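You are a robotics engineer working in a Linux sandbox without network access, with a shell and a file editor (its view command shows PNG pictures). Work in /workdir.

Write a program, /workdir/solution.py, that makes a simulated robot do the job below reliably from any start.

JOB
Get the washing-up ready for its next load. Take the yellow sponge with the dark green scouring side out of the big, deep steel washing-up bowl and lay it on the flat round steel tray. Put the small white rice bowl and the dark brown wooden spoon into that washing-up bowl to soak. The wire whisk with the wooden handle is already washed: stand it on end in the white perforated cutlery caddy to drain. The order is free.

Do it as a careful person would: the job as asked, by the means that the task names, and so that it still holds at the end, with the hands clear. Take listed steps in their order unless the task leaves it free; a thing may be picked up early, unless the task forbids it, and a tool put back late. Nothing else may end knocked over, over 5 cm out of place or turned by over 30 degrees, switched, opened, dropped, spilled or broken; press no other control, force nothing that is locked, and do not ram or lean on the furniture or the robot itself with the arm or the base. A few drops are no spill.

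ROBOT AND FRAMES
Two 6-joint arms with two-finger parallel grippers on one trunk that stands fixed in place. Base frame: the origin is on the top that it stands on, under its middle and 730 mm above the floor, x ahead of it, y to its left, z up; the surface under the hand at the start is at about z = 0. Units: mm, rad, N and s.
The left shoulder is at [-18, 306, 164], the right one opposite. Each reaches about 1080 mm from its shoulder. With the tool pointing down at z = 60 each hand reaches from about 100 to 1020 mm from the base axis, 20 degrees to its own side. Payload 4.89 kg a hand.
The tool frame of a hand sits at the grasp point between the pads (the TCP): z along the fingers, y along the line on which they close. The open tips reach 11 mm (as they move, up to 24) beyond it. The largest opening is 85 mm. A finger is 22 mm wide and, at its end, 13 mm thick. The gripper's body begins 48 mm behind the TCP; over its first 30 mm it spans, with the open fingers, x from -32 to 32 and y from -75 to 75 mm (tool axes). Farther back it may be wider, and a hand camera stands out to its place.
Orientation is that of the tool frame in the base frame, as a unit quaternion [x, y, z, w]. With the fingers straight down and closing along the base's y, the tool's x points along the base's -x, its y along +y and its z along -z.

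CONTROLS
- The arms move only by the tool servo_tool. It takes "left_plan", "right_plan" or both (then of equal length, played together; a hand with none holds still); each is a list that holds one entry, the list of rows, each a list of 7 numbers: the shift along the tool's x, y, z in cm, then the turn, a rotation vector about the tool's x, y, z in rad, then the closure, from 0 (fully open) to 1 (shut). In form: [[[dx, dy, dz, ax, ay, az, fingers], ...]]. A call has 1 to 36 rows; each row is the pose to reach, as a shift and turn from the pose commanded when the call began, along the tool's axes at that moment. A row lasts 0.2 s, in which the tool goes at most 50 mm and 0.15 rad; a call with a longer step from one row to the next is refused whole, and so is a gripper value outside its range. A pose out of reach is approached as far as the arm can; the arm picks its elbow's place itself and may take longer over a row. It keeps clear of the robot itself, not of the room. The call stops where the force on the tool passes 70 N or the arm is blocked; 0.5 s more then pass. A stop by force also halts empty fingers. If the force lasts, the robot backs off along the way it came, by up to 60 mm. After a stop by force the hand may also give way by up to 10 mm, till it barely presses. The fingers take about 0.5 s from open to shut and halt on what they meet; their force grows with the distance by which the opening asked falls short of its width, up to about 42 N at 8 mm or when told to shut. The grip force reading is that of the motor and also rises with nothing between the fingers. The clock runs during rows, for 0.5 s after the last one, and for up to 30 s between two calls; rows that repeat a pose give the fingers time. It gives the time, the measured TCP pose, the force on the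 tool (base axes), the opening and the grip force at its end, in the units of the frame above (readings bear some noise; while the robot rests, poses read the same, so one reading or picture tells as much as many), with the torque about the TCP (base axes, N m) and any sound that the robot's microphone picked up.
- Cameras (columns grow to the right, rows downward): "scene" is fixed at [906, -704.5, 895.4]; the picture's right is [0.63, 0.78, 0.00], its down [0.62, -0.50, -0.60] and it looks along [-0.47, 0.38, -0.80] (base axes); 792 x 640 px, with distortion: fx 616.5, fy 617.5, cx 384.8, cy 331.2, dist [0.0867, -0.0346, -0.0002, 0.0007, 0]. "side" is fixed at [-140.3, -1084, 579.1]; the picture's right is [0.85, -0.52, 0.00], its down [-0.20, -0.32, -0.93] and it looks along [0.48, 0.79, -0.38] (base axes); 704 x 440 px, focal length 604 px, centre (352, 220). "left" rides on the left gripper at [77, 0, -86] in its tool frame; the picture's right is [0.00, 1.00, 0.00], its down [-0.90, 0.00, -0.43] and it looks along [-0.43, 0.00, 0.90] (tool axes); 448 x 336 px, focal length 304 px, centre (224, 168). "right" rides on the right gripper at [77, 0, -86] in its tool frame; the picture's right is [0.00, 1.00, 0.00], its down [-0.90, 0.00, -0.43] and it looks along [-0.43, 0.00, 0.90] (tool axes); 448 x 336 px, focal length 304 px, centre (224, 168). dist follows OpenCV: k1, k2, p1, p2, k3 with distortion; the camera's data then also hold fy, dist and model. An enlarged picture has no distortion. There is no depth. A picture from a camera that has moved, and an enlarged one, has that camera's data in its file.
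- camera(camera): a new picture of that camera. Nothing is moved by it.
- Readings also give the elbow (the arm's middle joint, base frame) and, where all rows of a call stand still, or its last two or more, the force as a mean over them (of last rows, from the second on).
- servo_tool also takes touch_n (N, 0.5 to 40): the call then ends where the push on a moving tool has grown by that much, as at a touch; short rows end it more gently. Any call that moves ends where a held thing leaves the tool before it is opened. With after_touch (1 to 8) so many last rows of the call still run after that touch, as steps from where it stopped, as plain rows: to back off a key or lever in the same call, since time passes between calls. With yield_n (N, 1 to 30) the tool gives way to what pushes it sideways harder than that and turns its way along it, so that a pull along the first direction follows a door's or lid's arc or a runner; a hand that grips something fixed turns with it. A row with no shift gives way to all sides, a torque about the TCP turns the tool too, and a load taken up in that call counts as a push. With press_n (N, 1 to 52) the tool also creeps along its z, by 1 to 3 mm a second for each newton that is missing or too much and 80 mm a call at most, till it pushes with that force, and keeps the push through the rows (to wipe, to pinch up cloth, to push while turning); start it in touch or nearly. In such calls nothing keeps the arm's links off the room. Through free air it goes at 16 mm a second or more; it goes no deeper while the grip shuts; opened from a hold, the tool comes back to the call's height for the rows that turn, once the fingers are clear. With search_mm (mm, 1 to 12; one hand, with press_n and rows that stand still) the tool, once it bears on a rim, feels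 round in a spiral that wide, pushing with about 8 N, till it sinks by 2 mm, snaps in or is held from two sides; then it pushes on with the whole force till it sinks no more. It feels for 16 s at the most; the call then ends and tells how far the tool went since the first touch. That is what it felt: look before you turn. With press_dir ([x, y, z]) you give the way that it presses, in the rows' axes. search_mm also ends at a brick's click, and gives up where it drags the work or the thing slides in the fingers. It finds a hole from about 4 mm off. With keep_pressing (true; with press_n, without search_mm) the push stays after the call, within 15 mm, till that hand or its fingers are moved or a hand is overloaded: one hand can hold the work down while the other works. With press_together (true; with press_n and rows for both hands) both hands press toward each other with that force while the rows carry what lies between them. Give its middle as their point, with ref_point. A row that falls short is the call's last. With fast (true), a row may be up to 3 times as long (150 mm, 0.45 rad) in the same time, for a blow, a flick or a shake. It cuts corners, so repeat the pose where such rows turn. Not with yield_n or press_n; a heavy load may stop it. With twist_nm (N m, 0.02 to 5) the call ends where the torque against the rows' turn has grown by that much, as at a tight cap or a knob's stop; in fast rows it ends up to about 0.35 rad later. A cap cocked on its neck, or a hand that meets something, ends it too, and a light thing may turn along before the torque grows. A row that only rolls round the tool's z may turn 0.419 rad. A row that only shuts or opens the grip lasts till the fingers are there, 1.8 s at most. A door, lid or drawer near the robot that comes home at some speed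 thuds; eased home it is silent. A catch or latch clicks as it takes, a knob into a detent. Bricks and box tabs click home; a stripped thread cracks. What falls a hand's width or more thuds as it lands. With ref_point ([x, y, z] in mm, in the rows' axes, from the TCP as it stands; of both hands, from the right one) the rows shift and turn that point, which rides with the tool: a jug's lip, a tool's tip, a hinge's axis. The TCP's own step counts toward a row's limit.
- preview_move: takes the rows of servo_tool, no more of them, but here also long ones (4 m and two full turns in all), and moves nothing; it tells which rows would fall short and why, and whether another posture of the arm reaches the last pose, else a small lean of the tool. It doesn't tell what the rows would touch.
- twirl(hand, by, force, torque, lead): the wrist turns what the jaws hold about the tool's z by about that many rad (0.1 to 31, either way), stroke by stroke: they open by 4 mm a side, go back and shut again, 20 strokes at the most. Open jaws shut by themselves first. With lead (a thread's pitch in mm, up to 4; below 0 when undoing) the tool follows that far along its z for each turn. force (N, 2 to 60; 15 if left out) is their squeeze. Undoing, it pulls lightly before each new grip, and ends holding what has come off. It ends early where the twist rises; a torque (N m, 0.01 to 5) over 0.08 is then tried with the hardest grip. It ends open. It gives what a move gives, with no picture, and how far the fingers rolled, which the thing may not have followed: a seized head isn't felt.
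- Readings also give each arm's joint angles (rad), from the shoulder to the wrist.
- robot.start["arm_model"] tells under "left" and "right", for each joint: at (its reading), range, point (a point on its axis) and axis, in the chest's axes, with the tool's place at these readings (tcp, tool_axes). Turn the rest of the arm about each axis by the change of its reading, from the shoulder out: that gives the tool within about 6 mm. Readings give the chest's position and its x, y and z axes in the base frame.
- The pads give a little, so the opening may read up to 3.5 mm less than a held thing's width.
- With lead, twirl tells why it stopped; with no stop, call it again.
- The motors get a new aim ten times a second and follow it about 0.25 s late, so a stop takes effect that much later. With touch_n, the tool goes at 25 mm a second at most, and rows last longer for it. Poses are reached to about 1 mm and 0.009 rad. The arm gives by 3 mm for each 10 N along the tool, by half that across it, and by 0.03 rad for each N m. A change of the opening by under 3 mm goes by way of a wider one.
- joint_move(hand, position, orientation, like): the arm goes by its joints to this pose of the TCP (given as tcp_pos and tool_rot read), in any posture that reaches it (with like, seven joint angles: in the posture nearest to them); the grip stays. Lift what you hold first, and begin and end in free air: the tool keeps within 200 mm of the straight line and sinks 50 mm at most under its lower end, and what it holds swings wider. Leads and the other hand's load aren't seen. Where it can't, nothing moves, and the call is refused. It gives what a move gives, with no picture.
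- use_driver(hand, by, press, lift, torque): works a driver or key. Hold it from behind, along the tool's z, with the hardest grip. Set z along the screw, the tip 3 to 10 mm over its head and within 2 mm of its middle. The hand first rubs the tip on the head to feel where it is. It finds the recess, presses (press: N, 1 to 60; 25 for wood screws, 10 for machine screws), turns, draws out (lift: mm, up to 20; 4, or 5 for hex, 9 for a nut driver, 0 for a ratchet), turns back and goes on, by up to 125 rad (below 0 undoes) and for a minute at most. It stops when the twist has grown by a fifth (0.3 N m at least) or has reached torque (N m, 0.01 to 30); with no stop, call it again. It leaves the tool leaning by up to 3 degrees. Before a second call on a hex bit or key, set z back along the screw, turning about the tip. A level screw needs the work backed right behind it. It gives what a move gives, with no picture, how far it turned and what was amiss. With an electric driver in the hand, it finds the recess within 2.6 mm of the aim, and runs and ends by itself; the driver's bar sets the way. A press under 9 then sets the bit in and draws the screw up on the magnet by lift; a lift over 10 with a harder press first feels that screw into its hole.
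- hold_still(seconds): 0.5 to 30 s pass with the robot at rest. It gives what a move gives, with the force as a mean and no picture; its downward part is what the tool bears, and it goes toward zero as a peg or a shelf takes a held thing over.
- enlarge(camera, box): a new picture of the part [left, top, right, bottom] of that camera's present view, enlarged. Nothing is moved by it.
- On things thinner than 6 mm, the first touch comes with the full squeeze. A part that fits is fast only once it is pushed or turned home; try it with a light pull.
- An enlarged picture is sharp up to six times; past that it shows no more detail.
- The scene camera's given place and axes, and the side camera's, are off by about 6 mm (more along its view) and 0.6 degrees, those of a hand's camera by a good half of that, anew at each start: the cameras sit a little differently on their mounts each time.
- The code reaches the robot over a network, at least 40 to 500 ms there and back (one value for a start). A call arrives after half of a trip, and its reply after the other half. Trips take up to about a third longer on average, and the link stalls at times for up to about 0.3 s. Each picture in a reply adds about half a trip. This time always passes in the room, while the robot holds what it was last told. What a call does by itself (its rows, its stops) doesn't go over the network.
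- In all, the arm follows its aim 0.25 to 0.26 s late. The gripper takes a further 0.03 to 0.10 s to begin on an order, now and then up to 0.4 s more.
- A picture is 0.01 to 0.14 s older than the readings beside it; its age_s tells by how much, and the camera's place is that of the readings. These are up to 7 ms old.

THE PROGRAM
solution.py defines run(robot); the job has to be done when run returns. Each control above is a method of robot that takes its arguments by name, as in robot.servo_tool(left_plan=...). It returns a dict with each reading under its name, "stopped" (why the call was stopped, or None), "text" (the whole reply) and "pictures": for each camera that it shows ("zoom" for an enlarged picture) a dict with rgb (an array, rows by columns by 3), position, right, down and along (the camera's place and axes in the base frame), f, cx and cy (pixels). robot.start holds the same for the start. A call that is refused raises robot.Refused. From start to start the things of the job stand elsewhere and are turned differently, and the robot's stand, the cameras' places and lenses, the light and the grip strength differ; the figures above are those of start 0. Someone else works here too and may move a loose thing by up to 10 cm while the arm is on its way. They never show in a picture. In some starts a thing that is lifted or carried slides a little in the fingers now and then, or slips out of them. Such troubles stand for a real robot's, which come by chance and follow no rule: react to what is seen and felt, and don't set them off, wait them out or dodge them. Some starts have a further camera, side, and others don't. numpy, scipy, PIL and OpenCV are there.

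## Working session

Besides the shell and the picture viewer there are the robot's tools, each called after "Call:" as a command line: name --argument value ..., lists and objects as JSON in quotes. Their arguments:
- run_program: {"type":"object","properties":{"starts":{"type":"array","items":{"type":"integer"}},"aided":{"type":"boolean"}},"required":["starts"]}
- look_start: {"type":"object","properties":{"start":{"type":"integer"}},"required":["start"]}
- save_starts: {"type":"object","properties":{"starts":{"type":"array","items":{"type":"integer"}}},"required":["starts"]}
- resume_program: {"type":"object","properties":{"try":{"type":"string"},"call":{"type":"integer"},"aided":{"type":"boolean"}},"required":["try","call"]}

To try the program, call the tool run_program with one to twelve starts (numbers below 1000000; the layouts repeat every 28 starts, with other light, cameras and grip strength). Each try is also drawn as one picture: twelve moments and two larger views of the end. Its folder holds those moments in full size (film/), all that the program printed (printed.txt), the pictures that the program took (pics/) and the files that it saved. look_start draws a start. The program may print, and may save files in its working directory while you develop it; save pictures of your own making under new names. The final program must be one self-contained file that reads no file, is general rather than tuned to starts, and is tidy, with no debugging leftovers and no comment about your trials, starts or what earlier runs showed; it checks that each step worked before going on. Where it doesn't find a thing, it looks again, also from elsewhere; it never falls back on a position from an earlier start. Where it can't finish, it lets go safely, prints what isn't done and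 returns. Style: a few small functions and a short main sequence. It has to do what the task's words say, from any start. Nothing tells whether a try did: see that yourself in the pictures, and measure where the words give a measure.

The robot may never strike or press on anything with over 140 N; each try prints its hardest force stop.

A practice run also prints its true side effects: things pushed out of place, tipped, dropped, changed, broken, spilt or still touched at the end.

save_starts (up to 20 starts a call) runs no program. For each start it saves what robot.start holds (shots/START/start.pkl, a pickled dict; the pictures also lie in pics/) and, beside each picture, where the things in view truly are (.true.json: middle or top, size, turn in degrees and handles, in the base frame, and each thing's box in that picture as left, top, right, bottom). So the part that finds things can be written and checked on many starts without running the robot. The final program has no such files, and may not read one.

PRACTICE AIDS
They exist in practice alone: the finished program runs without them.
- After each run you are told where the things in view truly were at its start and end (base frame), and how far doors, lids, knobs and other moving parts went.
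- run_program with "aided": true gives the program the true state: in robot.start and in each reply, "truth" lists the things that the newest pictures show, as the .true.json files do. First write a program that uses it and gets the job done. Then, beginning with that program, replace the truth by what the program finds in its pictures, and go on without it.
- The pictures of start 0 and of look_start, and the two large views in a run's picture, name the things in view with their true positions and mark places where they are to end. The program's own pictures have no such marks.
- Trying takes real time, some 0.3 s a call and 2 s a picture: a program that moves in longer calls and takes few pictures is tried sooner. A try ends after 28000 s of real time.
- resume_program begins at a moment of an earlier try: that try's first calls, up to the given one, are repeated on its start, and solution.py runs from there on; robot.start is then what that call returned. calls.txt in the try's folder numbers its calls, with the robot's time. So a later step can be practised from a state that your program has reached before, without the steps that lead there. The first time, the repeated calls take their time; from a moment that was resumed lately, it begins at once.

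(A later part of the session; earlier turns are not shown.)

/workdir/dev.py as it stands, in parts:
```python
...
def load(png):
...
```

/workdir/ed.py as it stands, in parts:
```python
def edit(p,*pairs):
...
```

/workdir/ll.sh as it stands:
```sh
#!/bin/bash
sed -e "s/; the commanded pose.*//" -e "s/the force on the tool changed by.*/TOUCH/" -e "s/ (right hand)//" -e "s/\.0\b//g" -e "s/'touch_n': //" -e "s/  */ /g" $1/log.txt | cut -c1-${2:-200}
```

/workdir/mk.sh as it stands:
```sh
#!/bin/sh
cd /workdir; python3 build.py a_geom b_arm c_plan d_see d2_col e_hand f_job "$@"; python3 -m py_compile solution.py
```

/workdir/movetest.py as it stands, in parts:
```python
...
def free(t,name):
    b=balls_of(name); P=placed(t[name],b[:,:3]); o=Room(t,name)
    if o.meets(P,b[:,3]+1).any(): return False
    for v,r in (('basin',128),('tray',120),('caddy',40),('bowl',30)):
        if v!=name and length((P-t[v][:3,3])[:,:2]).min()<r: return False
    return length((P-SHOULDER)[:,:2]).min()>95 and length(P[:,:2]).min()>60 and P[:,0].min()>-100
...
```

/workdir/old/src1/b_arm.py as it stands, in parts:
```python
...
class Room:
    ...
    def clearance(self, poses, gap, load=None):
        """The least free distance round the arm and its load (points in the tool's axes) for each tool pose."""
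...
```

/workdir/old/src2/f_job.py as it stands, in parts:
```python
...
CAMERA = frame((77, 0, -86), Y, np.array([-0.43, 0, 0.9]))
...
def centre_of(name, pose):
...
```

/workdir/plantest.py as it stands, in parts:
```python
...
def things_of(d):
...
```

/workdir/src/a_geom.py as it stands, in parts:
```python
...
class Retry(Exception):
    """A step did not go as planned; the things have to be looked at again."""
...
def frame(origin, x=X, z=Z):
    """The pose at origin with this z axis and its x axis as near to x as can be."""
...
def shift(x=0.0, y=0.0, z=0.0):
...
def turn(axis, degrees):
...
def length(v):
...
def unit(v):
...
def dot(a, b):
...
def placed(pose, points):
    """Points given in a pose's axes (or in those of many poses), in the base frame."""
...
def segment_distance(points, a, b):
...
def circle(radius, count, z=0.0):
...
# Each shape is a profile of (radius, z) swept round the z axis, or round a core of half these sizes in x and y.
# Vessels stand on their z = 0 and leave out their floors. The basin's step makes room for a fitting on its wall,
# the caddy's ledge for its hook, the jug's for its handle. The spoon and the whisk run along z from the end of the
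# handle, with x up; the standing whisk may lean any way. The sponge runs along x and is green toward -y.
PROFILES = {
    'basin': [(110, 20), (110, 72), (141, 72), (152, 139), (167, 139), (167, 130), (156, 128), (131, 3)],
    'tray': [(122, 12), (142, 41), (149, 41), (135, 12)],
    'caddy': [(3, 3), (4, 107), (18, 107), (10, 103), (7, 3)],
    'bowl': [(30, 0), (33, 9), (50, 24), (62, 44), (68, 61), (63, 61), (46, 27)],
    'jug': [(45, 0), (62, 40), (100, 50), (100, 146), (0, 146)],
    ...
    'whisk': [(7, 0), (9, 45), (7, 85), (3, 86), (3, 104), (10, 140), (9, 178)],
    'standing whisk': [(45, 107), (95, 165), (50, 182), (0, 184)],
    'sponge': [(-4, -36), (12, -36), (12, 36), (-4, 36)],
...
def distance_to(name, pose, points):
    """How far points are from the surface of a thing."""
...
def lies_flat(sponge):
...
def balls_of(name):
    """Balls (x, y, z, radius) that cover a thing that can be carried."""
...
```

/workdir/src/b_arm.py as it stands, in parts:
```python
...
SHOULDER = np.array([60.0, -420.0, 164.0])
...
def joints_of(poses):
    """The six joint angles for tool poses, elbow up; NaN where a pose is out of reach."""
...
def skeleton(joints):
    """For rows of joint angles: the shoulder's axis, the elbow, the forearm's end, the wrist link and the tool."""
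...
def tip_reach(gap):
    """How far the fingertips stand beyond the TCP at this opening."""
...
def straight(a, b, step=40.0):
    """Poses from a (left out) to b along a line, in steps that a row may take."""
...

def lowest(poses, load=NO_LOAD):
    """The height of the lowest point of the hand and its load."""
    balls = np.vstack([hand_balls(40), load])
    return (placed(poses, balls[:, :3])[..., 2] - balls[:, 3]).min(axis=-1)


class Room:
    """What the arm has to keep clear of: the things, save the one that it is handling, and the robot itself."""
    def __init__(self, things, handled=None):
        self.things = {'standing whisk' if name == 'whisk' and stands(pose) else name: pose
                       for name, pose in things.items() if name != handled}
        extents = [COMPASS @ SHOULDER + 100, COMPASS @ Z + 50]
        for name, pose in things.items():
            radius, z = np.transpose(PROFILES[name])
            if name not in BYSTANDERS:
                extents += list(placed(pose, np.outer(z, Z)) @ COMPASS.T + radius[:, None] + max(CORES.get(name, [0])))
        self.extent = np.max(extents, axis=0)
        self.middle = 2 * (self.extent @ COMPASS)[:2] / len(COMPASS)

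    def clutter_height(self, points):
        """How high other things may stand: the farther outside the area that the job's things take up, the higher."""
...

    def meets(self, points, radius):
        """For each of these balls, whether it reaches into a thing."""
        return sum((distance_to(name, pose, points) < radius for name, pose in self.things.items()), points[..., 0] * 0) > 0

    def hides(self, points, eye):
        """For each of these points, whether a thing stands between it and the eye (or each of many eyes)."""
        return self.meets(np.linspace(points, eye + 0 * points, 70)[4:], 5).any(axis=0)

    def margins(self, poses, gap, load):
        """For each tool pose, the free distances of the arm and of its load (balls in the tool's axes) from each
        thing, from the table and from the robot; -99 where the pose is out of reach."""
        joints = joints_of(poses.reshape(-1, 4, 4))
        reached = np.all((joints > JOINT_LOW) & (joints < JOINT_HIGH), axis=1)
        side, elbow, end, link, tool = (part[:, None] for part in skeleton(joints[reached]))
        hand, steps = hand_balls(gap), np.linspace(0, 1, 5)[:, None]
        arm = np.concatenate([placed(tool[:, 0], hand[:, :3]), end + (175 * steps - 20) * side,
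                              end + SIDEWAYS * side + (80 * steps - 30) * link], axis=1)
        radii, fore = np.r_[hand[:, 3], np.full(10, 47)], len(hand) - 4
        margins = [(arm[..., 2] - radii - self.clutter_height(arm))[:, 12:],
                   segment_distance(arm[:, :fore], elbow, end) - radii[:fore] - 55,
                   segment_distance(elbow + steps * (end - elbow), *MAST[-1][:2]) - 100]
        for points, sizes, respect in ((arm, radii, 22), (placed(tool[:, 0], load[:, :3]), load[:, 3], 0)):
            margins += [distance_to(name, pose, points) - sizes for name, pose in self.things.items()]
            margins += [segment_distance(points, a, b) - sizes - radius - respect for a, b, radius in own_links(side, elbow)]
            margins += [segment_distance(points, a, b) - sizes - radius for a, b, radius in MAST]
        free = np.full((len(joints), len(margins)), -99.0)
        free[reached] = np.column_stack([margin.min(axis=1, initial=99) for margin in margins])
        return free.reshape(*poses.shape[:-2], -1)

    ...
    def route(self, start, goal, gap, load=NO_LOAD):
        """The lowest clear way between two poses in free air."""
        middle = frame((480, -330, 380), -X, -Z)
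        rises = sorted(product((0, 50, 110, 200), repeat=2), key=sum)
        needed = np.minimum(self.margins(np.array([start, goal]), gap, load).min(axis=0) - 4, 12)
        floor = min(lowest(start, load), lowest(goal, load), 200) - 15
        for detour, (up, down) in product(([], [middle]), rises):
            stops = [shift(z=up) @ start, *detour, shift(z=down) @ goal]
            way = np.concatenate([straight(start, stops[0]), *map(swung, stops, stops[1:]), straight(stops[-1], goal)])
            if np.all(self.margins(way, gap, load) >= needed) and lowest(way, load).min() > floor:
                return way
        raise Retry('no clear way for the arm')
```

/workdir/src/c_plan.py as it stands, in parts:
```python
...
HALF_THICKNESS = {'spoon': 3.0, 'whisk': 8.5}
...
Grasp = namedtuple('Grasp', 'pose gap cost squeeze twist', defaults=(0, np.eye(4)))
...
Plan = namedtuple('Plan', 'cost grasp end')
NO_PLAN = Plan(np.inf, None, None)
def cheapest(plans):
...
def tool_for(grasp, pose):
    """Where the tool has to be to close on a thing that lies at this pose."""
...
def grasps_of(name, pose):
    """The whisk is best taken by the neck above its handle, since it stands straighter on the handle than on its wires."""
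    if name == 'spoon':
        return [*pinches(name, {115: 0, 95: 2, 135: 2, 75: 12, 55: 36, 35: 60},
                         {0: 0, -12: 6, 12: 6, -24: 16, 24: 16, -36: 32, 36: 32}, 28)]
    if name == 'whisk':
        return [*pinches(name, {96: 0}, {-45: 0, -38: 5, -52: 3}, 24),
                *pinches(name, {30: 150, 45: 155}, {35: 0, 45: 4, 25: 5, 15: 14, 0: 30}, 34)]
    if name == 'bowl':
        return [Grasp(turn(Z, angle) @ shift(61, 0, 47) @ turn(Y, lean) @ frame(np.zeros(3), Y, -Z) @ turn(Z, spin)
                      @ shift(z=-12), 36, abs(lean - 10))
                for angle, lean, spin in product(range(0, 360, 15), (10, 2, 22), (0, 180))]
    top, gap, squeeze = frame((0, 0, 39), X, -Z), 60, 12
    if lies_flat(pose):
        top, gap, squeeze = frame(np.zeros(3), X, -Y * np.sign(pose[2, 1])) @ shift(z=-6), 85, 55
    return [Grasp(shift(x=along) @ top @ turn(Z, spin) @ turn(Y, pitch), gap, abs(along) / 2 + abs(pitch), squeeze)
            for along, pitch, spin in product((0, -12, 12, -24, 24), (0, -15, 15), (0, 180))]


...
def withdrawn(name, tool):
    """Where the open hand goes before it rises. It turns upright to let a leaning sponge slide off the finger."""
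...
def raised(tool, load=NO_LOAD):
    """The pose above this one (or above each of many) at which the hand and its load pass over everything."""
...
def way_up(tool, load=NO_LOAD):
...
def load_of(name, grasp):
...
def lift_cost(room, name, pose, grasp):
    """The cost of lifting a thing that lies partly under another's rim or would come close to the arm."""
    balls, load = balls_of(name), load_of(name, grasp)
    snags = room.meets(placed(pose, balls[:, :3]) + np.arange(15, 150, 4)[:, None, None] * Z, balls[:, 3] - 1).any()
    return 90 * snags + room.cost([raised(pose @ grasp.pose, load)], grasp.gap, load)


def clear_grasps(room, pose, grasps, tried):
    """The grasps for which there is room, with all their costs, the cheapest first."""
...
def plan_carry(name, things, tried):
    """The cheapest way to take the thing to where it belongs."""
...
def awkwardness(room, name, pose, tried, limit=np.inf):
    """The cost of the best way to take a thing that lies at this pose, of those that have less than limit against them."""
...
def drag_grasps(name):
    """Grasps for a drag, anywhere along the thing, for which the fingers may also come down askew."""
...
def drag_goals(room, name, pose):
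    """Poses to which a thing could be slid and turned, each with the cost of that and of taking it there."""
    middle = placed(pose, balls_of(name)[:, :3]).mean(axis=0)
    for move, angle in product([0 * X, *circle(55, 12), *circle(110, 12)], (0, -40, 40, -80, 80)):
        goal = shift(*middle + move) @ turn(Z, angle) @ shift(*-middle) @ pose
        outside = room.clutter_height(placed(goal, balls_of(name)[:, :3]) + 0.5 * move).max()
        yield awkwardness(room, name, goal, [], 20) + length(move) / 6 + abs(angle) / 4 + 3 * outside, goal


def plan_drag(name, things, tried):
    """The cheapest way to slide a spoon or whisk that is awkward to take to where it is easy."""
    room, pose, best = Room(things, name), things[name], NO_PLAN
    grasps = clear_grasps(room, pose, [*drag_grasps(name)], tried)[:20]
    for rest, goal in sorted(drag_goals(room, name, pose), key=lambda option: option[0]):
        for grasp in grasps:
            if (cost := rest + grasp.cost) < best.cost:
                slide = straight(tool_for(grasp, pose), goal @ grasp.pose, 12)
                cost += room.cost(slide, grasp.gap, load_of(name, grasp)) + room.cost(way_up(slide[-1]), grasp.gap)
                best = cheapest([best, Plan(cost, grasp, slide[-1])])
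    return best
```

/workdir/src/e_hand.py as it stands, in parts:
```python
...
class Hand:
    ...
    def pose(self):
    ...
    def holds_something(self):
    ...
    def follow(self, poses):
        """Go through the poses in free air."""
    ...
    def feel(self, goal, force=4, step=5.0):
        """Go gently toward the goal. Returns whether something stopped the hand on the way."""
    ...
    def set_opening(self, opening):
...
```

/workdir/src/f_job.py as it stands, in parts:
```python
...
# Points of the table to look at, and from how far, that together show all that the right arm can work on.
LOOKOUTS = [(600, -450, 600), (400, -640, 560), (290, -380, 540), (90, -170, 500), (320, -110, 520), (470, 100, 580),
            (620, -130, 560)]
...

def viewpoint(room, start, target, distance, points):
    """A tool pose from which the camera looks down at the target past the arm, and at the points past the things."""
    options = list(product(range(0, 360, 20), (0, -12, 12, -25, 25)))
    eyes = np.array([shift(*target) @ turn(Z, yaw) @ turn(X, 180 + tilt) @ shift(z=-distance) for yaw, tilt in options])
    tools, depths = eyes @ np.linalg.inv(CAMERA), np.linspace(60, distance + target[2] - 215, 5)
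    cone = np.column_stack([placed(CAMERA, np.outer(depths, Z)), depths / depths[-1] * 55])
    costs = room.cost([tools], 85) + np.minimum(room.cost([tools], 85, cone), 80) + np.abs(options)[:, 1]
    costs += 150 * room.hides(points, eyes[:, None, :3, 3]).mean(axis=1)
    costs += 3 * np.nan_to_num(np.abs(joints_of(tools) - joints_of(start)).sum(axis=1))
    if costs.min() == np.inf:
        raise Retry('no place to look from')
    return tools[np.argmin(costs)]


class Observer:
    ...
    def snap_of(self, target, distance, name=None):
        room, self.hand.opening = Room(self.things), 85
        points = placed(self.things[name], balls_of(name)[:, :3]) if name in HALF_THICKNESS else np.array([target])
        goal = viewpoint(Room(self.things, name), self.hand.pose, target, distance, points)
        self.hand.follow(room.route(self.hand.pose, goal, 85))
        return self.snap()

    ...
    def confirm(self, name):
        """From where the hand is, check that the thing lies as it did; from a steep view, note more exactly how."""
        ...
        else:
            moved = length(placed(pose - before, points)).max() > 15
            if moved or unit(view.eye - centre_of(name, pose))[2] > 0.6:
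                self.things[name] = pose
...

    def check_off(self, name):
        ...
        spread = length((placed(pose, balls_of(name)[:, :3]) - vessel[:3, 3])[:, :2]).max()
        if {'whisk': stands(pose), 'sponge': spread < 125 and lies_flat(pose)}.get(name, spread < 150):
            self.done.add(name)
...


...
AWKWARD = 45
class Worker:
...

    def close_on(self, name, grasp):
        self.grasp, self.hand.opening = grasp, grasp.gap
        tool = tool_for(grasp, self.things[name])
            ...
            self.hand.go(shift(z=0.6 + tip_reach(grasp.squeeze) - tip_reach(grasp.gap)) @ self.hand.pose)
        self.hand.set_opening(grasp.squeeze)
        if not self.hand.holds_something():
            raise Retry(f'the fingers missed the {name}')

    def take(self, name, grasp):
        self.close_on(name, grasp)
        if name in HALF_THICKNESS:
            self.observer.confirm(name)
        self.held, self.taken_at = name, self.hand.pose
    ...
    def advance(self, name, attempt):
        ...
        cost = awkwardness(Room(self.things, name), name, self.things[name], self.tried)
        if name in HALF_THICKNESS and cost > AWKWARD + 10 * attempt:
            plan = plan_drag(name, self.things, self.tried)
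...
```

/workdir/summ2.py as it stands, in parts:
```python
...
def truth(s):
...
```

```bash
cd /workdir && export OMP_NUM_THREADS=1 OPENBLAS_NUM_THREADS=1 && cat ed.py && python3 - <<'E'
from ed import edit
edit('src/a_geom.py',
("""# Vessels stand on their z = 0 and leave out their floors. The basin's step makes room for a fitting on its wall,
# the caddy's ledge for its hook, the jug's for its handle. The spoon and the whisk run along z from the end of the
# handle, with x up; the standing whisk may lean any way. The sponge runs along x and is green toward -y.
""","""# Vessels stand on their z = 0 and leave out their floors. The fitting may be anywhere on the basin's wall; the
# caddy's ledge makes room for its hook, the jug's for its handle. The spoon and the whisk run along z from the end
# of the handle, with x up; the standing whisk may lean any way. The sponge runs along x and is green toward -y.
"""),
("""    'basin': [(110, 20), (110, 72), (141, 72), (152, 139), (167, 139), (167, 130), (156, 128), (131, 3)],
""","""    'basin': [(129, 3), (152, 139), (167, 139), (167, 130), (156, 128), (131, 3)],
    'fitting': [(110, 20), (110, 72), (126, 72)],
"""),
("[(45, 107), (95, 165), (50, 182), (0, 184)]","[(30, 107), (60, 165), (40, 182), (0, 184)]"))
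edit('src/b_arm.py',
("""                       for name, pose in things.items() if name != handled}
""","""                       for name, pose in things.items() if name != handled}
        if 'basin' in self.things and handled != 'sponge':
            self.things['fitting'] = things['basin']
"""),
("""        for points, sizes, respect in (""","""        margins += [distance_to(name, pose, SHOULDER + 150 * side) - 52 for name, pose in self.things.items()]
        for points, sizes, respect in ("""),
("""def lowest(poses""","""def tucked(pose):
    \"\"\"The pose with the same heading of the arm in which the hand hangs close to the shoulder.\"\"\"
    pan, *_, roll = joints_of(pose)
    return skeleton(np.array([[pan, -0.7, 2.1, 1.4, np.pi / 2, roll]]))[-1][0]


def lowest(poses"""),
("""        middle = frame((480, -330, 380), -X, -Z)
""","""        detours = [], [frame((480, -330, 380), -X, -Z)], [tucked(start), tucked(goal)]
"""),
("product(([], [middle]), rises)","product(detours, rises)"))
edit('src/c_plan.py',
("""    top, gap, squeeze = frame((0, 0, 39), X, -Z), 60, 12
    if lies_flat(pose):
        top, gap, squeeze = frame(np.zeros(3), X, -Y * np.sign(pose[2, 1])) @ shift(z=-6), 85, 55
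    return [Grasp(shift(x=along) @ top @ turn(Z, spin) @ turn(Y, pitch), gap, abs(along) / 2 + abs(pitch), squeeze)
            for along, pitch, spin in product((0, -12, 12, -24, 24), (0, -15, 15), (0, 180))]
""","""    top, gap, squeeze, rolls = frame((0, 0, 39), X, -Z), 60, 12, [0]
    if lies_flat(pose):
        top, gap, squeeze, rolls = frame(np.zeros(3), X, -Y * np.sign(pose[2, 1])) @ shift(z=-6), 85, 55, [0, -8, 8, -16, 16]
    return [Grasp(shift(x=along) @ top @ turn(Z, spin) @ turn(X, roll) @ turn(Y, pitch) @ shift(y=roll / 3), gap,
                  abs(along) / 2 + abs(pitch) + abs(roll), squeeze)
            for along, pitch, roll, spin in product((0, -12, 12, -24, 24), (0, -15, 15), rolls, (0, 180))]
"""),
("""    for move, angle in product([0 * X, *circle(55, 12), *circle(110, 12)], (0, -40, 40, -80, 80)):
""","""    moves = [way[0] * pose[:3, 2] + way[1] * pose[:3, 1] for way in (0 * X, *circle(55, 12), *circle(110, 12), *circle(190, 2))]
    for move, angle in product(moves, (0, -40, 40, -80, 80)):
"""),
("""    room, pose, best = Room(things, name), things[name], NO_PLAN
    grasps = clear_grasps(room, pose, [*drag_grasps(name)], tried)[:20]
    for rest, goal in sorted(drag_goals(room, name, pose), key=lambda option: option[0]):
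        for grasp in grasps:
            if (cost := rest + grasp.cost) < best.cost:
                slide = straight(tool_for(grasp, pose), goal @ grasp.pose, 12)
                cost += room.cost(slide, grasp.gap, load_of(name, grasp)) + room.cost(way_up(slide[-1]), grasp.gap)
                best = cheapest([best, Plan(cost, grasp, slide[-1])])
    return best
""","""    room, pose, best = Room(things, name), things[name], NO_PLAN
    grasps = clear_grasps(room, pose, [*drag_grasps(name)], tried)
    grips = [grasp for grasp in grasps if not room.meets(placed(pose @ grasp.twist, balls_of(name)[:, :3]), 5).any()]
    rakes = [Grasp(grasp.twist @ grasp.pose, grasp.gap, grasp.cost + 110, grasp.gap) for grasp in grasps]
    plans = [Plan(grasp.cost + rest, grasp, goal @ grasp.pose)
             for (rest, goal), grasp in product(drag_goals(room, name, pose), grips[:20])]
    plans += [Plan(rake.cost, rake, pose @ shift(y=aside) @ rake.pose) for rake, aside in product(rakes, (-55, 55))]
    for cost, grasp, end in sorted(plans, key=lambda plan: plan.cost):
        if cost < best.cost:
            cost += room.cost(straight(tool_for(grasp, pose), end, 12), grasp.gap, load_of(name, grasp))
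            best = cheapest([best, Plan(cost + room.cost(way_up(end), grasp.gap), grasp, end)])
    return best
"""))
E
cat > hard4.py <<'E'
"""Multi-step outcome of the planner on the hard cases."""
from bplan import *
import pickle
H=[(k,x) for k,x in enumerate(pickle.load(open('hard2.pkl','rb'))) if x[2]>200]
def raked(name,pose,g,end):
    L=PROFILES[name][-1][1]; along=placed(g.pose,np.array([[0,0,tip_reach(g.gap)-6]]))[0,2]; d=dot((end-pose@g.pose)[:3,3],pose[:3,1]); d-=7*np.sign(d)
    e=along-L/2; e=e if abs(e)>3 else 3; pivot=L/2-(L*L/12)/e*1.2
    return pose@shift(z=pivot)@turn(X,-np.degrees(np.arctan(d/(along-pivot))))@shift(z=-pivot)
def one(a):
    k,((s,name,seed),t,c)=a; out=f'{k} {s} {name}:'; tried=[]; t=dict(t); t0=time.time()
    for attempt in range(4):
        cost=awkwardness(Room(t,name),name,t[name],tried)
        if cost<=45+10*attempt: break
        c2,g,end=plan_drag(name,t,tried); out+=f' [{cost:.0f} {"rake" if g and g.squeeze else "drag"} {c2:.0f}]'
        if not c2<cost: break
        try: Room(t).route(frame((300,-300,230),-X,-Z),raised(tool_for(g,t[name])),g.gap); Room(t).route(raised(end),frame((595,-400,340),-X,-Z),85)
        except Retry: out+='NOROUTE'
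        tried.append(tool_for(g,t[name])); t[name]=raked(name,t[name],g,end) if g.squeeze else end@np.linalg.inv(g.pose)
    cost,g,pl=plan_carry(name,t,[])
    return out+(' NONE' if g is None else f' c{cost:.0f} g{g.cost:.0f}')+f' {time.time()-t0:.0f}s'
if __name__=='__main__':
    from multiprocessing import Pool
    with Pool(2) as p:
        for l in p.imap(one,[h for h in H if len(sys.argv)<2 or str(h[0]) in sys.argv[1:]]): print(l,flush=True)
E
time python3 hard4.py
```

```text
def edit(p,*pairs):
    s=open(p).read()
    for a,b in pairs:
        assert s.count(a)==1,(p,a,s.count(a)); s=s.replace(a,b)
    open(p,'w').write(s)
1 4 spoon: [inf drag inf] NONE 12s
2 10 whisk: [inf drag inf] NONE 5s
3 12 whisk: [inf rake 175] [150 drag 30] c36 g0 10s
10 0 whisk: [inf rake 160] [151 drag 94] c64 g28 10s
14 17 spoon: [inf rake 275] [inf drag 93] c99 g43 26s
19 10 whisk: [inf drag inf] NONE 4s
23 17 spoon: [inf rake 295] [inf drag 86] c71 g28 26s
24 2 whisk: [inf rake 171] [155 drag 30] c39 g3 10s
27 10 whisk: [inf drag inf] NONE 4s
30 17 spoon: [inf rake 159] [92 drag 66] c61 g18 26s
31 0 whisk: [inf rake 189] [241 drag 186] c62 g23 10s
35 12 whisk: [inf rake 205] [242 drag 40] c39 g3 10s
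39 21 spoon: [inf rake 164] c62 g11 16s
43 4 spoon: [inf rake 248] c106 g32 14s
52 18 whisk: [inf rake 225] [242 drag 35] c38 g3 9s
56 17 spoon: [inf rake 169] [104 drag 75] c68 g25 25s
61 6 whisk: [inf drag inf] NONE 4s
62 12 whisk: [inf rake 229] [inf drag 39] c42 g5 9s
63 13 spoon: [inf rake 290] [inf rake 189] c128 g54 26s
68 10 whisk: [inf drag inf] NONE 4s
69 13 spoon: [inf rake 223] [inf drag 129] c83 g31 25s
72 17 spoon: [inf drag inf] NONE 12s
74 23 whisk: [inf rake 233] [inf drag 70] c41 g3 10s
79 17 spoon: [inf rake 150] [92 drag 69] c61 g18 27s
86 10 whisk: [inf drag inf] NONE 4s
89 26 spoon: [inf drag 209] c72 g21 18s
90 0 whisk: [inf rake 260] [167 drag 103] c46 g7 10s
97 17 spoon: [inf drag 170] c48 g0 15s
100 11 spoon: [inf drag inf] NONE 16s
113 22 whisk: [inf drag inf] NONE 4s
114 1 whisk: [inf rake 159] [242 drag 30] c35 g0 10s
116 4 spoon: [inf drag inf] NONE 13s
118 11 spoon: [inf drag inf] NONE 16s
119 12 whisk: [inf rake 168] [150 drag 30] c36 g0 10s
121 2 whisk: [inf drag 135] c44 g1 5s
125 2 whisk: [inf rake 205] [inf drag 78] c68 g3 11s
127 10 whisk: [inf drag inf] NONE 5s
128 12 whisk: [inf rake 178] [150 drag 30] c36 g0 10s
131 4 spoon: [inf rake 248] c107 g33 14s
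135 17 spoon: [inf drag 174] c49 g1 16s
137 1 whisk: [inf rake 177] [241 drag 40] c48 g3 10s
140 10 whisk: [inf drag inf] NONE 5s
144 2 whisk: [inf rake 164] [245 drag 38] c48 g3 10s
145 33 whisk: [inf drag 103] c66 g5 5s
146 25 spoon: [inf drag inf] NONE 16s
real	4m46.753s
user	9m11.223s
sys	0m1.315s
```

```bash
cd /workdir && export OMP_NUM_THREADS=1 OPENBLAS_NUM_THREADS=1 && python3 - <<'E'
from ed import edit
edit('src/b_arm.py',
("""    def meets(self, points, radius):
        \"\"\"For each of these balls, whether it reaches into a thing.\"\"\"
        return sum((distance_to(name, pose, points) < radius for name, pose in self.things.items()), points[..., 0] * 0) > 0
""","""    def clearance(self, points):
        \"\"\"How far each of these points is from the nearest thing, up to 99.\"\"\"
        distances = [distance_to(name, pose, points) for name, pose in self.things.items()]
        return np.min([np.full(points.shape[:-1], 99), *distances], axis=0)
"""),
("return self.meets(np.linspace(points, eye + 0 * points, 70)[4:], 5).any(axis=0)","return self.clearance(np.linspace(points, eye + 0 * points, 70)[4:]).min(axis=0) < 5"))
edit('src/c_plan.py',
("""    snags = room.meets(placed(pose, balls[:, :3]) + np.arange(15, 150, 4)[:, None, None] * Z, balls[:, 3] - 1).any()
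""","""    snags = np.any(room.clearance(placed(pose, balls[:, :3]) + np.arange(15, 150, 4)[:, None, None] * Z) < balls[:, 3] - 1)
"""),
("""    \"\"\"Poses to which a thing could be slid and turned, each with the cost of that and of taking it there.\"\"\"
    middle = placed(pose, balls_of(name)[:, :3]).mean(axis=0)
""","""    \"\"\"Poses to which a thing could be slid and turned, each with the cost of that and of taking it there.
    Where it cannot be taken yet, the more open place is the better.\"\"\"
    points = balls_of(name)[:, :3]
    middle = placed(pose, points).mean(axis=0)
"""),
("(0 * X, *circle(55, 12), *circle(110, 12), *circle(190, 2))","(0 * X, *circle(55, 12), *circle(110, 12))"),
("""        outside = room.clutter_height(placed(goal, balls_of(name)[:, :3]) + 0.5 * move).max()
        yield awkwardness(room, name, goal, [], 20) + length(move) / 6 + abs(angle) / 4 + 3 * outside, goal
""","""        outside = room.clutter_height(placed(goal, points) + 0.5 * move).max()
        crowding = 400 - 3 * room.clearance(placed(goal, points) + 50 * Z).mean()
        yield min(awkwardness(room, name, goal, [], 20), crowding) + length(move) / 6 + abs(angle) / 4 + 3 * outside, goal
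"""),
("if not room.meets(placed(pose @ grasp.twist, balls_of(name)[:, :3]), 5).any()]","if room.clearance(placed(pose @ grasp.twist, balls_of(name)[:, :3])).min() > 5]"))
edit('movetest.py',("o.meets(P,b[:,3]+1).any()","(o.clearance(P)<b[:,3]+1).any()"),("45+10*attempt","45+4*attempt**2"))
edit('hard4.py',("45+10*attempt","45+4*attempt**2"))
E
time python3 hard4.py
```

```text
1 4 spoon: [inf drag inf] NONE 11s
2 10 whisk: [inf drag inf] NONE 4s
3 12 whisk: [inf rake 175] [150 drag 30] c36 g0 9s
10 0 whisk: [inf rake 160] [151 drag 94] c64 g28 10s
14 17 spoon: [inf rake 275] [inf drag 93] c99 g43 25s
19 10 whisk: [inf drag 273] [150 drag 19] c51 g3 9s
23 17 spoon: [inf rake 295] [inf drag 86] c71 g28 25s
24 2 whisk: [inf rake 171] [155 drag 30] c39 g3 10s
27 10 whisk: [inf drag 209] [150 drag 31] c63 g15 8s
30 17 spoon: [inf rake 159] [92 drag 66] c61 g18 24s
31 0 whisk: [inf rake 189] [241 drag 206] [151 drag 14] c46 g4 15s
35 12 whisk: [inf rake 205] [242 drag 40] c39 g3 9s
39 21 spoon: [inf rake 164] c62 g11 15s
43 4 spoon: [inf rake 248] c106 g32 13s
52 18 whisk: [inf rake 225] [242 drag 35] c38 g3 9s
56 17 spoon: [inf rake 169] [104 drag 75] c68 g25 25s
61 6 whisk: [inf drag inf] NONE 4s
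62 12 whisk: [inf rake 229] [inf drag 39] c42 g5 9s
63 13 spoon: [inf rake 290] [inf rake 189] c128 g54 24s
68 10 whisk: [inf drag inf] NONE 4s
69 13 spoon: [inf rake 223] [inf drag 129] c83 g31 24s
72 17 spoon: [inf drag inf] NONE 11s
74 23 whisk: [inf rake 233] [inf drag 70] c41 g3 10s
79 17 spoon: [inf rake 150] [92 drag 69] c61 g18 25s
86 10 whisk: [inf drag 234] [150 drag 41] c90 g15 9s
89 26 spoon: [inf drag 209] c72 g21 18s
90 0 whisk: [inf rake 260] [167 drag 212] c181 g167 11s
97 17 spoon: [inf drag 170] c48 g0 15s
100 11 spoon: [inf drag inf] NONE 16s
113 22 whisk: [inf drag inf] NONE 4s
114 1 whisk: [inf rake 159] [242 drag 30] c35 g0 10s
116 4 spoon: [inf drag inf] NONE 12s
118 11 spoon: [inf drag inf] NONE 16s
119 12 whisk: [inf rake 168] [150 drag 30] c36 g0 9s
121 2 whisk: [inf drag 135] c44 g1 5s
125 2 whisk: [inf rake 205] [inf drag 78] c68 g3 9s
127 10 whisk: [inf drag inf] NONE 4s
128 12 whisk: [inf rake 178] [150 drag 30] c36 g0 9s
131 4 spoon: [inf rake 248] c107 g33 12s
135 17 spoon: [inf drag 174] c49 g1 14s
137 1 whisk: [inf rake 177] [241 drag 40] c48 g3 9s
140 10 whisk: [inf drag 251] [150 drag 41] c87 g28 9s
144 2 whisk: [inf rake 164] [245 drag 38] c48 g3 9s
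145 33 whisk: [inf drag 269] [150 drag 27] c67 g5 9s
146 25 spoon: [inf drag inf] NONE 14s
real	4m44.704s
user	9m11.329s
sys	0m0.883s
```

```bash
cd /workdir && export OMP_NUM_THREADS=1 OPENBLAS_NUM_THREADS=1 && python3 - <<'E'
from ed import edit
edit('src/c_plan.py',
("""    moves = [way[0] * pose[:3, 2] + way[1] * pose[:3, 1] for way in (0 * X, *circle(55, 12), *circle(110, 12))]
""","""    moves = np.vstack([0 * X, circle(55, 12), circle(110, 12), circle(190, 2)]) @ pose[:3, 2::-1].T
"""),
("""    \"\"\"The cheapest way to slide a spoon or whisk that is awkward to take to where it is easy.\"\"\"
""","""    \"\"\"The cheapest way to slide a spoon or whisk that is awkward to take to where it is easy.
    Where there is no room for it to swing in line with the closing fingers, the open fingers rake it aside.\"\"\"
"""))
edit('src/f_job.py',
("""def viewpoint(room, start, target, distance, points):
    \"\"\"A tool pose from which the camera looks down at the target past the arm, and at the points past the things.\"\"\"
""","""def viewpoint(things, start, target, distance, name):
    \"\"\"A tool pose from which the camera looks down at the target past the arm, and at the named thing past the rest.\"\"\"
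    room = Room(things)
    points = placed(things[name], balls_of(name)[:, :3]) if name in HALF_THICKNESS else np.array([target])
"""),
("costs += 150 * room.hides(points,","costs += 150 * Room(things, name).hides(points,"),
("""        room, self.hand.opening = Room(self.things), 85
        points = placed(self.things[name], balls_of(name)[:, :3]) if name in HALF_THICKNESS else np.array([target])
        goal = viewpoint(Room(self.things, name), self.hand.pose, target, distance, points)
        self.hand.follow(room.route(self.hand.pose, goal, 85))
""","""        goal, self.hand.opening = viewpoint(self.things, self.hand.pose, target, distance, name), 85
        self.hand.follow(Room(self.things).route(self.hand.pose, goal, 85))
"""),
("""        else:
            moved = length(""","""        else:
            if name == 'sponge' and lies_flat(pose) and dot(pose[:3, 0], before[:3, 0]) < 0:
                pose = pose @ turn(Y, 180)
            moved = length("""),
("spread < 125 and","spread < 110 and"),
("    def close_on(self, name, grasp):\n","    def reach_round(self, name, grasp):\n        \"\"\"Bring the open fingers down on both sides of a thing; beside a thin one they feel for the table.\"\"\"\n"),
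("""        self.hand.set_opening(grasp.squeeze)
        if not self.hand.holds_something():
            raise Retry(f'the fingers missed the {name}')

    def take(self, name, grasp):
        self.close_on(name, grasp)
""","""
    def grip(self, name):
        self.hand.set_opening(self.grasp.squeeze)
        if not self.hand.holds_something():
            raise Retry(f'the fingers missed the {name}')

    def take(self, name, grasp):
        self.reach_round(name, grasp)
        self.grip(name)
"""),
("""        self.close_on(name, grasp)
        self.hand.feel(shift(z=2) @ self.hand.pose)
""","""        self.reach_round(name, grasp)
        if grasp.squeeze < grasp.gap:
            self.grip(name)
            self.hand.feel(shift(z=2) @ self.hand.pose)
"""),
("cost > AWKWARD + 10 * attempt:","cost > AWKWARD + 4 * attempt ** 2:"))
E
./mk.sh shim_log && cat > /tmp/v.py <<'E'
import sys; sys.path.insert(0,'/workdir')
from lk import *
from plantest import things_of, truth
# the look at the standing whisk, and the survey's shoulder, in the layouts with the caddy close to the arm
for s in range(28):
    t=things_of(truth(s)); t['sponge']=shift(*t['tray'][:2,3],19)@turn(X,-90); t['spoon']=shift(*t['basin'][:2,3],5)@frame((-100,28,0),Z,X); t['bowl']=shift(*t['basin'][:2,3],5)@shift(0,-18)
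    t0=things_of(truth(s)); pose=frame((426,-580,430),-X,-Z); worst=99
    for x,y,d in LOOKOUTS:
        g=viewpoint({},pose,(x,y,0),d,None); w=Room({}).route(pose,g,85); pose=g
        side=skeleton(joints_of(w))[0]; worst=min(worst,(distance_to('caddy',t0['caddy'],SHOULDER+np.linspace(38,158,9)[:,None,None]*side)-60).min())
    p=plan_carry('whisk',t,[])
    if p.grasp is None: print(s,'no direct plan; survey',round(worst)); continue
    t['whisk']=t['caddy']; start=raised(withdrawn('whisk',p.end))
    try:
        g=viewpoint(t,start,centre_of('whisk',t['whisk']),330,'whisk'); w=Room(t).route(start,g,85)
        side=skeleton(joints_of(np.concatenate([p.end[None],w])))[0]; d=segment_distance(t['caddy'][:3,3]+164*Z,SHOULDER+0*side,SHOULDER+158*side)-60
        eye=(g@CAMERA)[:3,3]; print(s,'survey',round(worst),'place',round(p.cost),'shoulder to whisk axis',d[0].round(),d.min().round(),'steep',unit(eye-t['caddy'][:3,3])[2].round(3))
    except Retry as e: print(s,e)
E
python3 /tmp/v.py
```

```text
0 survey 58 place 67 shoulder to whisk axis 187.0 183.0 steep 1.0
1 survey 99 place 92 shoulder to whisk axis 209.0 207.0 steep 1.0
2 survey 99 place 43 shoulder to whisk axis 256.0 157.0 steep 1.0
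3 survey 99 place 160 shoulder to whisk axis 190.0 188.0 steep 1.0
4 survey 81 place 39 shoulder to whisk axis 174.0 171.0 steep 1.0
5 survey 36 place 151 shoulder to whisk axis 180.0 177.0 steep 1.0
6 survey 95 place 61 shoulder to whisk axis 152.0 152.0 steep 1.0
7 survey 33 place 236 shoulder to whisk axis 138.0 122.0 steep 1.0
8 survey 80 place 189 shoulder to whisk axis 140.0 131.0 steep 1.0
9 survey 29 place 72 shoulder to whisk axis 173.0 159.0 steep 1.0
10 survey 99 place 163 shoulder to whisk axis 194.0 194.0 steep 1.0
11 survey 83 place 162 shoulder to whisk axis 180.0 177.0 steep 1.0
12 survey 71 place 172 shoulder to whisk axis 242.0 241.0 steep 1.0
13 survey 99 place 97 shoulder to whisk axis 178.0 174.0 steep 1.0
14 survey 99 place 45 shoulder to whisk axis 198.0 197.0 steep 1.0
15 survey 59 place 206 shoulder to whisk axis 206.0 198.0 steep 1.0
16 survey 1 place 60 shoulder to whisk axis 140.0 140.0 steep 1.0
17 survey 13 place 37 shoulder to whisk axis 138.0 134.0 steep 1.0
18 survey 48 place 96 shoulder to whisk axis 200.0 180.0 steep 1.0
19 survey 53 place 31 shoulder to whisk axis 162.0 157.0 steep 1.0
20 survey 8 place 33 shoulder to whisk axis 100.0 97.0 steep 1.0
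21 survey 99 place 160 shoulder to whisk axis 183.0 182.0 steep 1.0
22 survey 84 place 89 shoulder to whisk axis 254.0 141.0 steep 1.0
23 survey 87 place 175 shoulder to whisk axis 157.0 133.0 steep 1.0
24 survey 96 place 65 shoulder to whisk axis 190.0 186.0 steep 1.0
25 survey 12 place 34 shoulder to whisk axis 98.0 96.0 steep 1.0
26 survey 21 place 53 shoulder to whisk axis 116.0 111.0 steep 1.0
27 survey 13 place 163 shoulder to whisk axis 116.0 99.0 steep 1.0
```

```bash
cd /workdir && python3 - <<'E'
from ed import edit
edit('src/f_job.py',("(400, -640, 560)","(440, -620, 560)"))
E
./mk.sh shim_log; grep -n "camera" runs/029_start2/calls.txt | sed -n 20,26p; grep -n camera runs/029_start33/calls.txt | tail -32 | head -12; ./ll.sh runs/029_start33 | grep -A12 "DROP whisk"
```

```text
74:74 197.2 s camera
78:78 239.8 s camera
88:88 261.4 s camera
90:90 272.4 s camera
93:93 290.2 s camera
98:98 299.3 s camera
108:108 324.0 s camera
78:78 208.4 s camera
80:80 215.8 s camera
83:83 229.9 s camera
94:94 257.1 s camera
96:96 261.4 s camera
98:98 267.0 s camera
100:100 272.6 s camera
103:103 293.1 s camera
113:113 314.3 s camera
115:115 320.3 s camera
118:118 331.2 s camera
123:123 340.1 s camera
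** DROP whisk 0.44 [352.9, -191.3, 261]
 348.7 3 [352.9, -191.3, 260.9] F [0.4, -0.7, 0.1] gap 34 0.1 ['heard: thud']
!! RETRY in advance test drop
== recover
 350.4 3 [352.9, -191.3, 260.9] F [0, 0.2, 0.5] gap 0 19.7 
 351.9 3 [352.9, -191.3, 260.9] F [0, 0.3, 0.3] gap 24 0 
 353.4 3 [352.7, -191, 281.3] F [-0.3, 1.1, 0.5] gap 24 0.1 
== advance whisk 2
== locate caddy
 356.8 11 [324.3, -349.6, 258.5] F [0.1, 0.3, 0.4] gap 84.9 0 
 PIC 35 [ 293. -357. 370.] mount [-3 -1 8]
 see caddy 2.3 [292, -356, 0] yaw 0
 see whisk 47 [384, -328, 8] yaw -66
```

Call:
resume_program --try "029_start2" --call 90 --aided true

```text
start 2: the program ran to its end; ended at 774 s after 177 calls; force stops 0; side effects: none; picture: runs/031_start2/film.png
truly, at the start (base frame, mm): scouring sponge middle [645.0, -421.0, 41.0]; round steel tray top [585.0, -100.0, 3.0], turned -90.0 degrees; rice bowl middle [100.0, -242.0, 31.0], turned -72.0 degrees; steel washing bowl top [595.0, -427.0, 3.0], turned -90.0 degrees; wooden eating spoon middle [300.0, -130.0, 4.0], turned -90.0 degrees; wire egg whisk middle [366.0, -67.0, 9.0], turned 95.0 degrees; cutlery caddy top [365.0, -339.0, 2.0], turned 77.0 degrees; steel washing bowl middle [595.0, -407.0, 69.0], turned -90.0 degrees; plastic cup middle [400.0, -650.0, 56.0], turned -90.0 degrees; cutlery caddy middle [366.0, -334.0, 54.0], turned 76.0 degrees; measuring jug middle [500.0, 220.0, 73.0], turned 60.0 degrees; round steel tray middle [585.0, -100.0, 20.0], turned -90.0 degrees
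truly, at the end (base frame, mm): scouring sponge middle [598.0, -107.0, 24.0]; round steel tray top [585.0, -100.0, 3.0], turned -90.0 degrees; rice bowl middle [574.0, -384.0, 37.0], turned -114.0 degrees; steel washing bowl top [595.0, -427.0, 3.0], turned -90.0 degrees; wooden eating spoon middle [602.0, -402.0, 8.0], turned -142.0 degrees; wire egg whisk middle [368.0, -355.0, 92.0], turned -110.0 degrees; cutlery caddy top [365.0, -339.0, 2.0], turned 77.0 degrees; cutlery caddy middle [366.0, -334.0, 54.0], turned 76.0 degrees; steel washing bowl middle [595.0, -407.0, 69.0], turned -90.0 degrees; plastic cup middle [400.0, -650.0, 56.0], turned -90.0 degrees
spoon: something stopped the hand on its way down
whisk: stopped in row 10 (right hand): the held thing left the tool; the commanded pose is now the measured one
All done.
```

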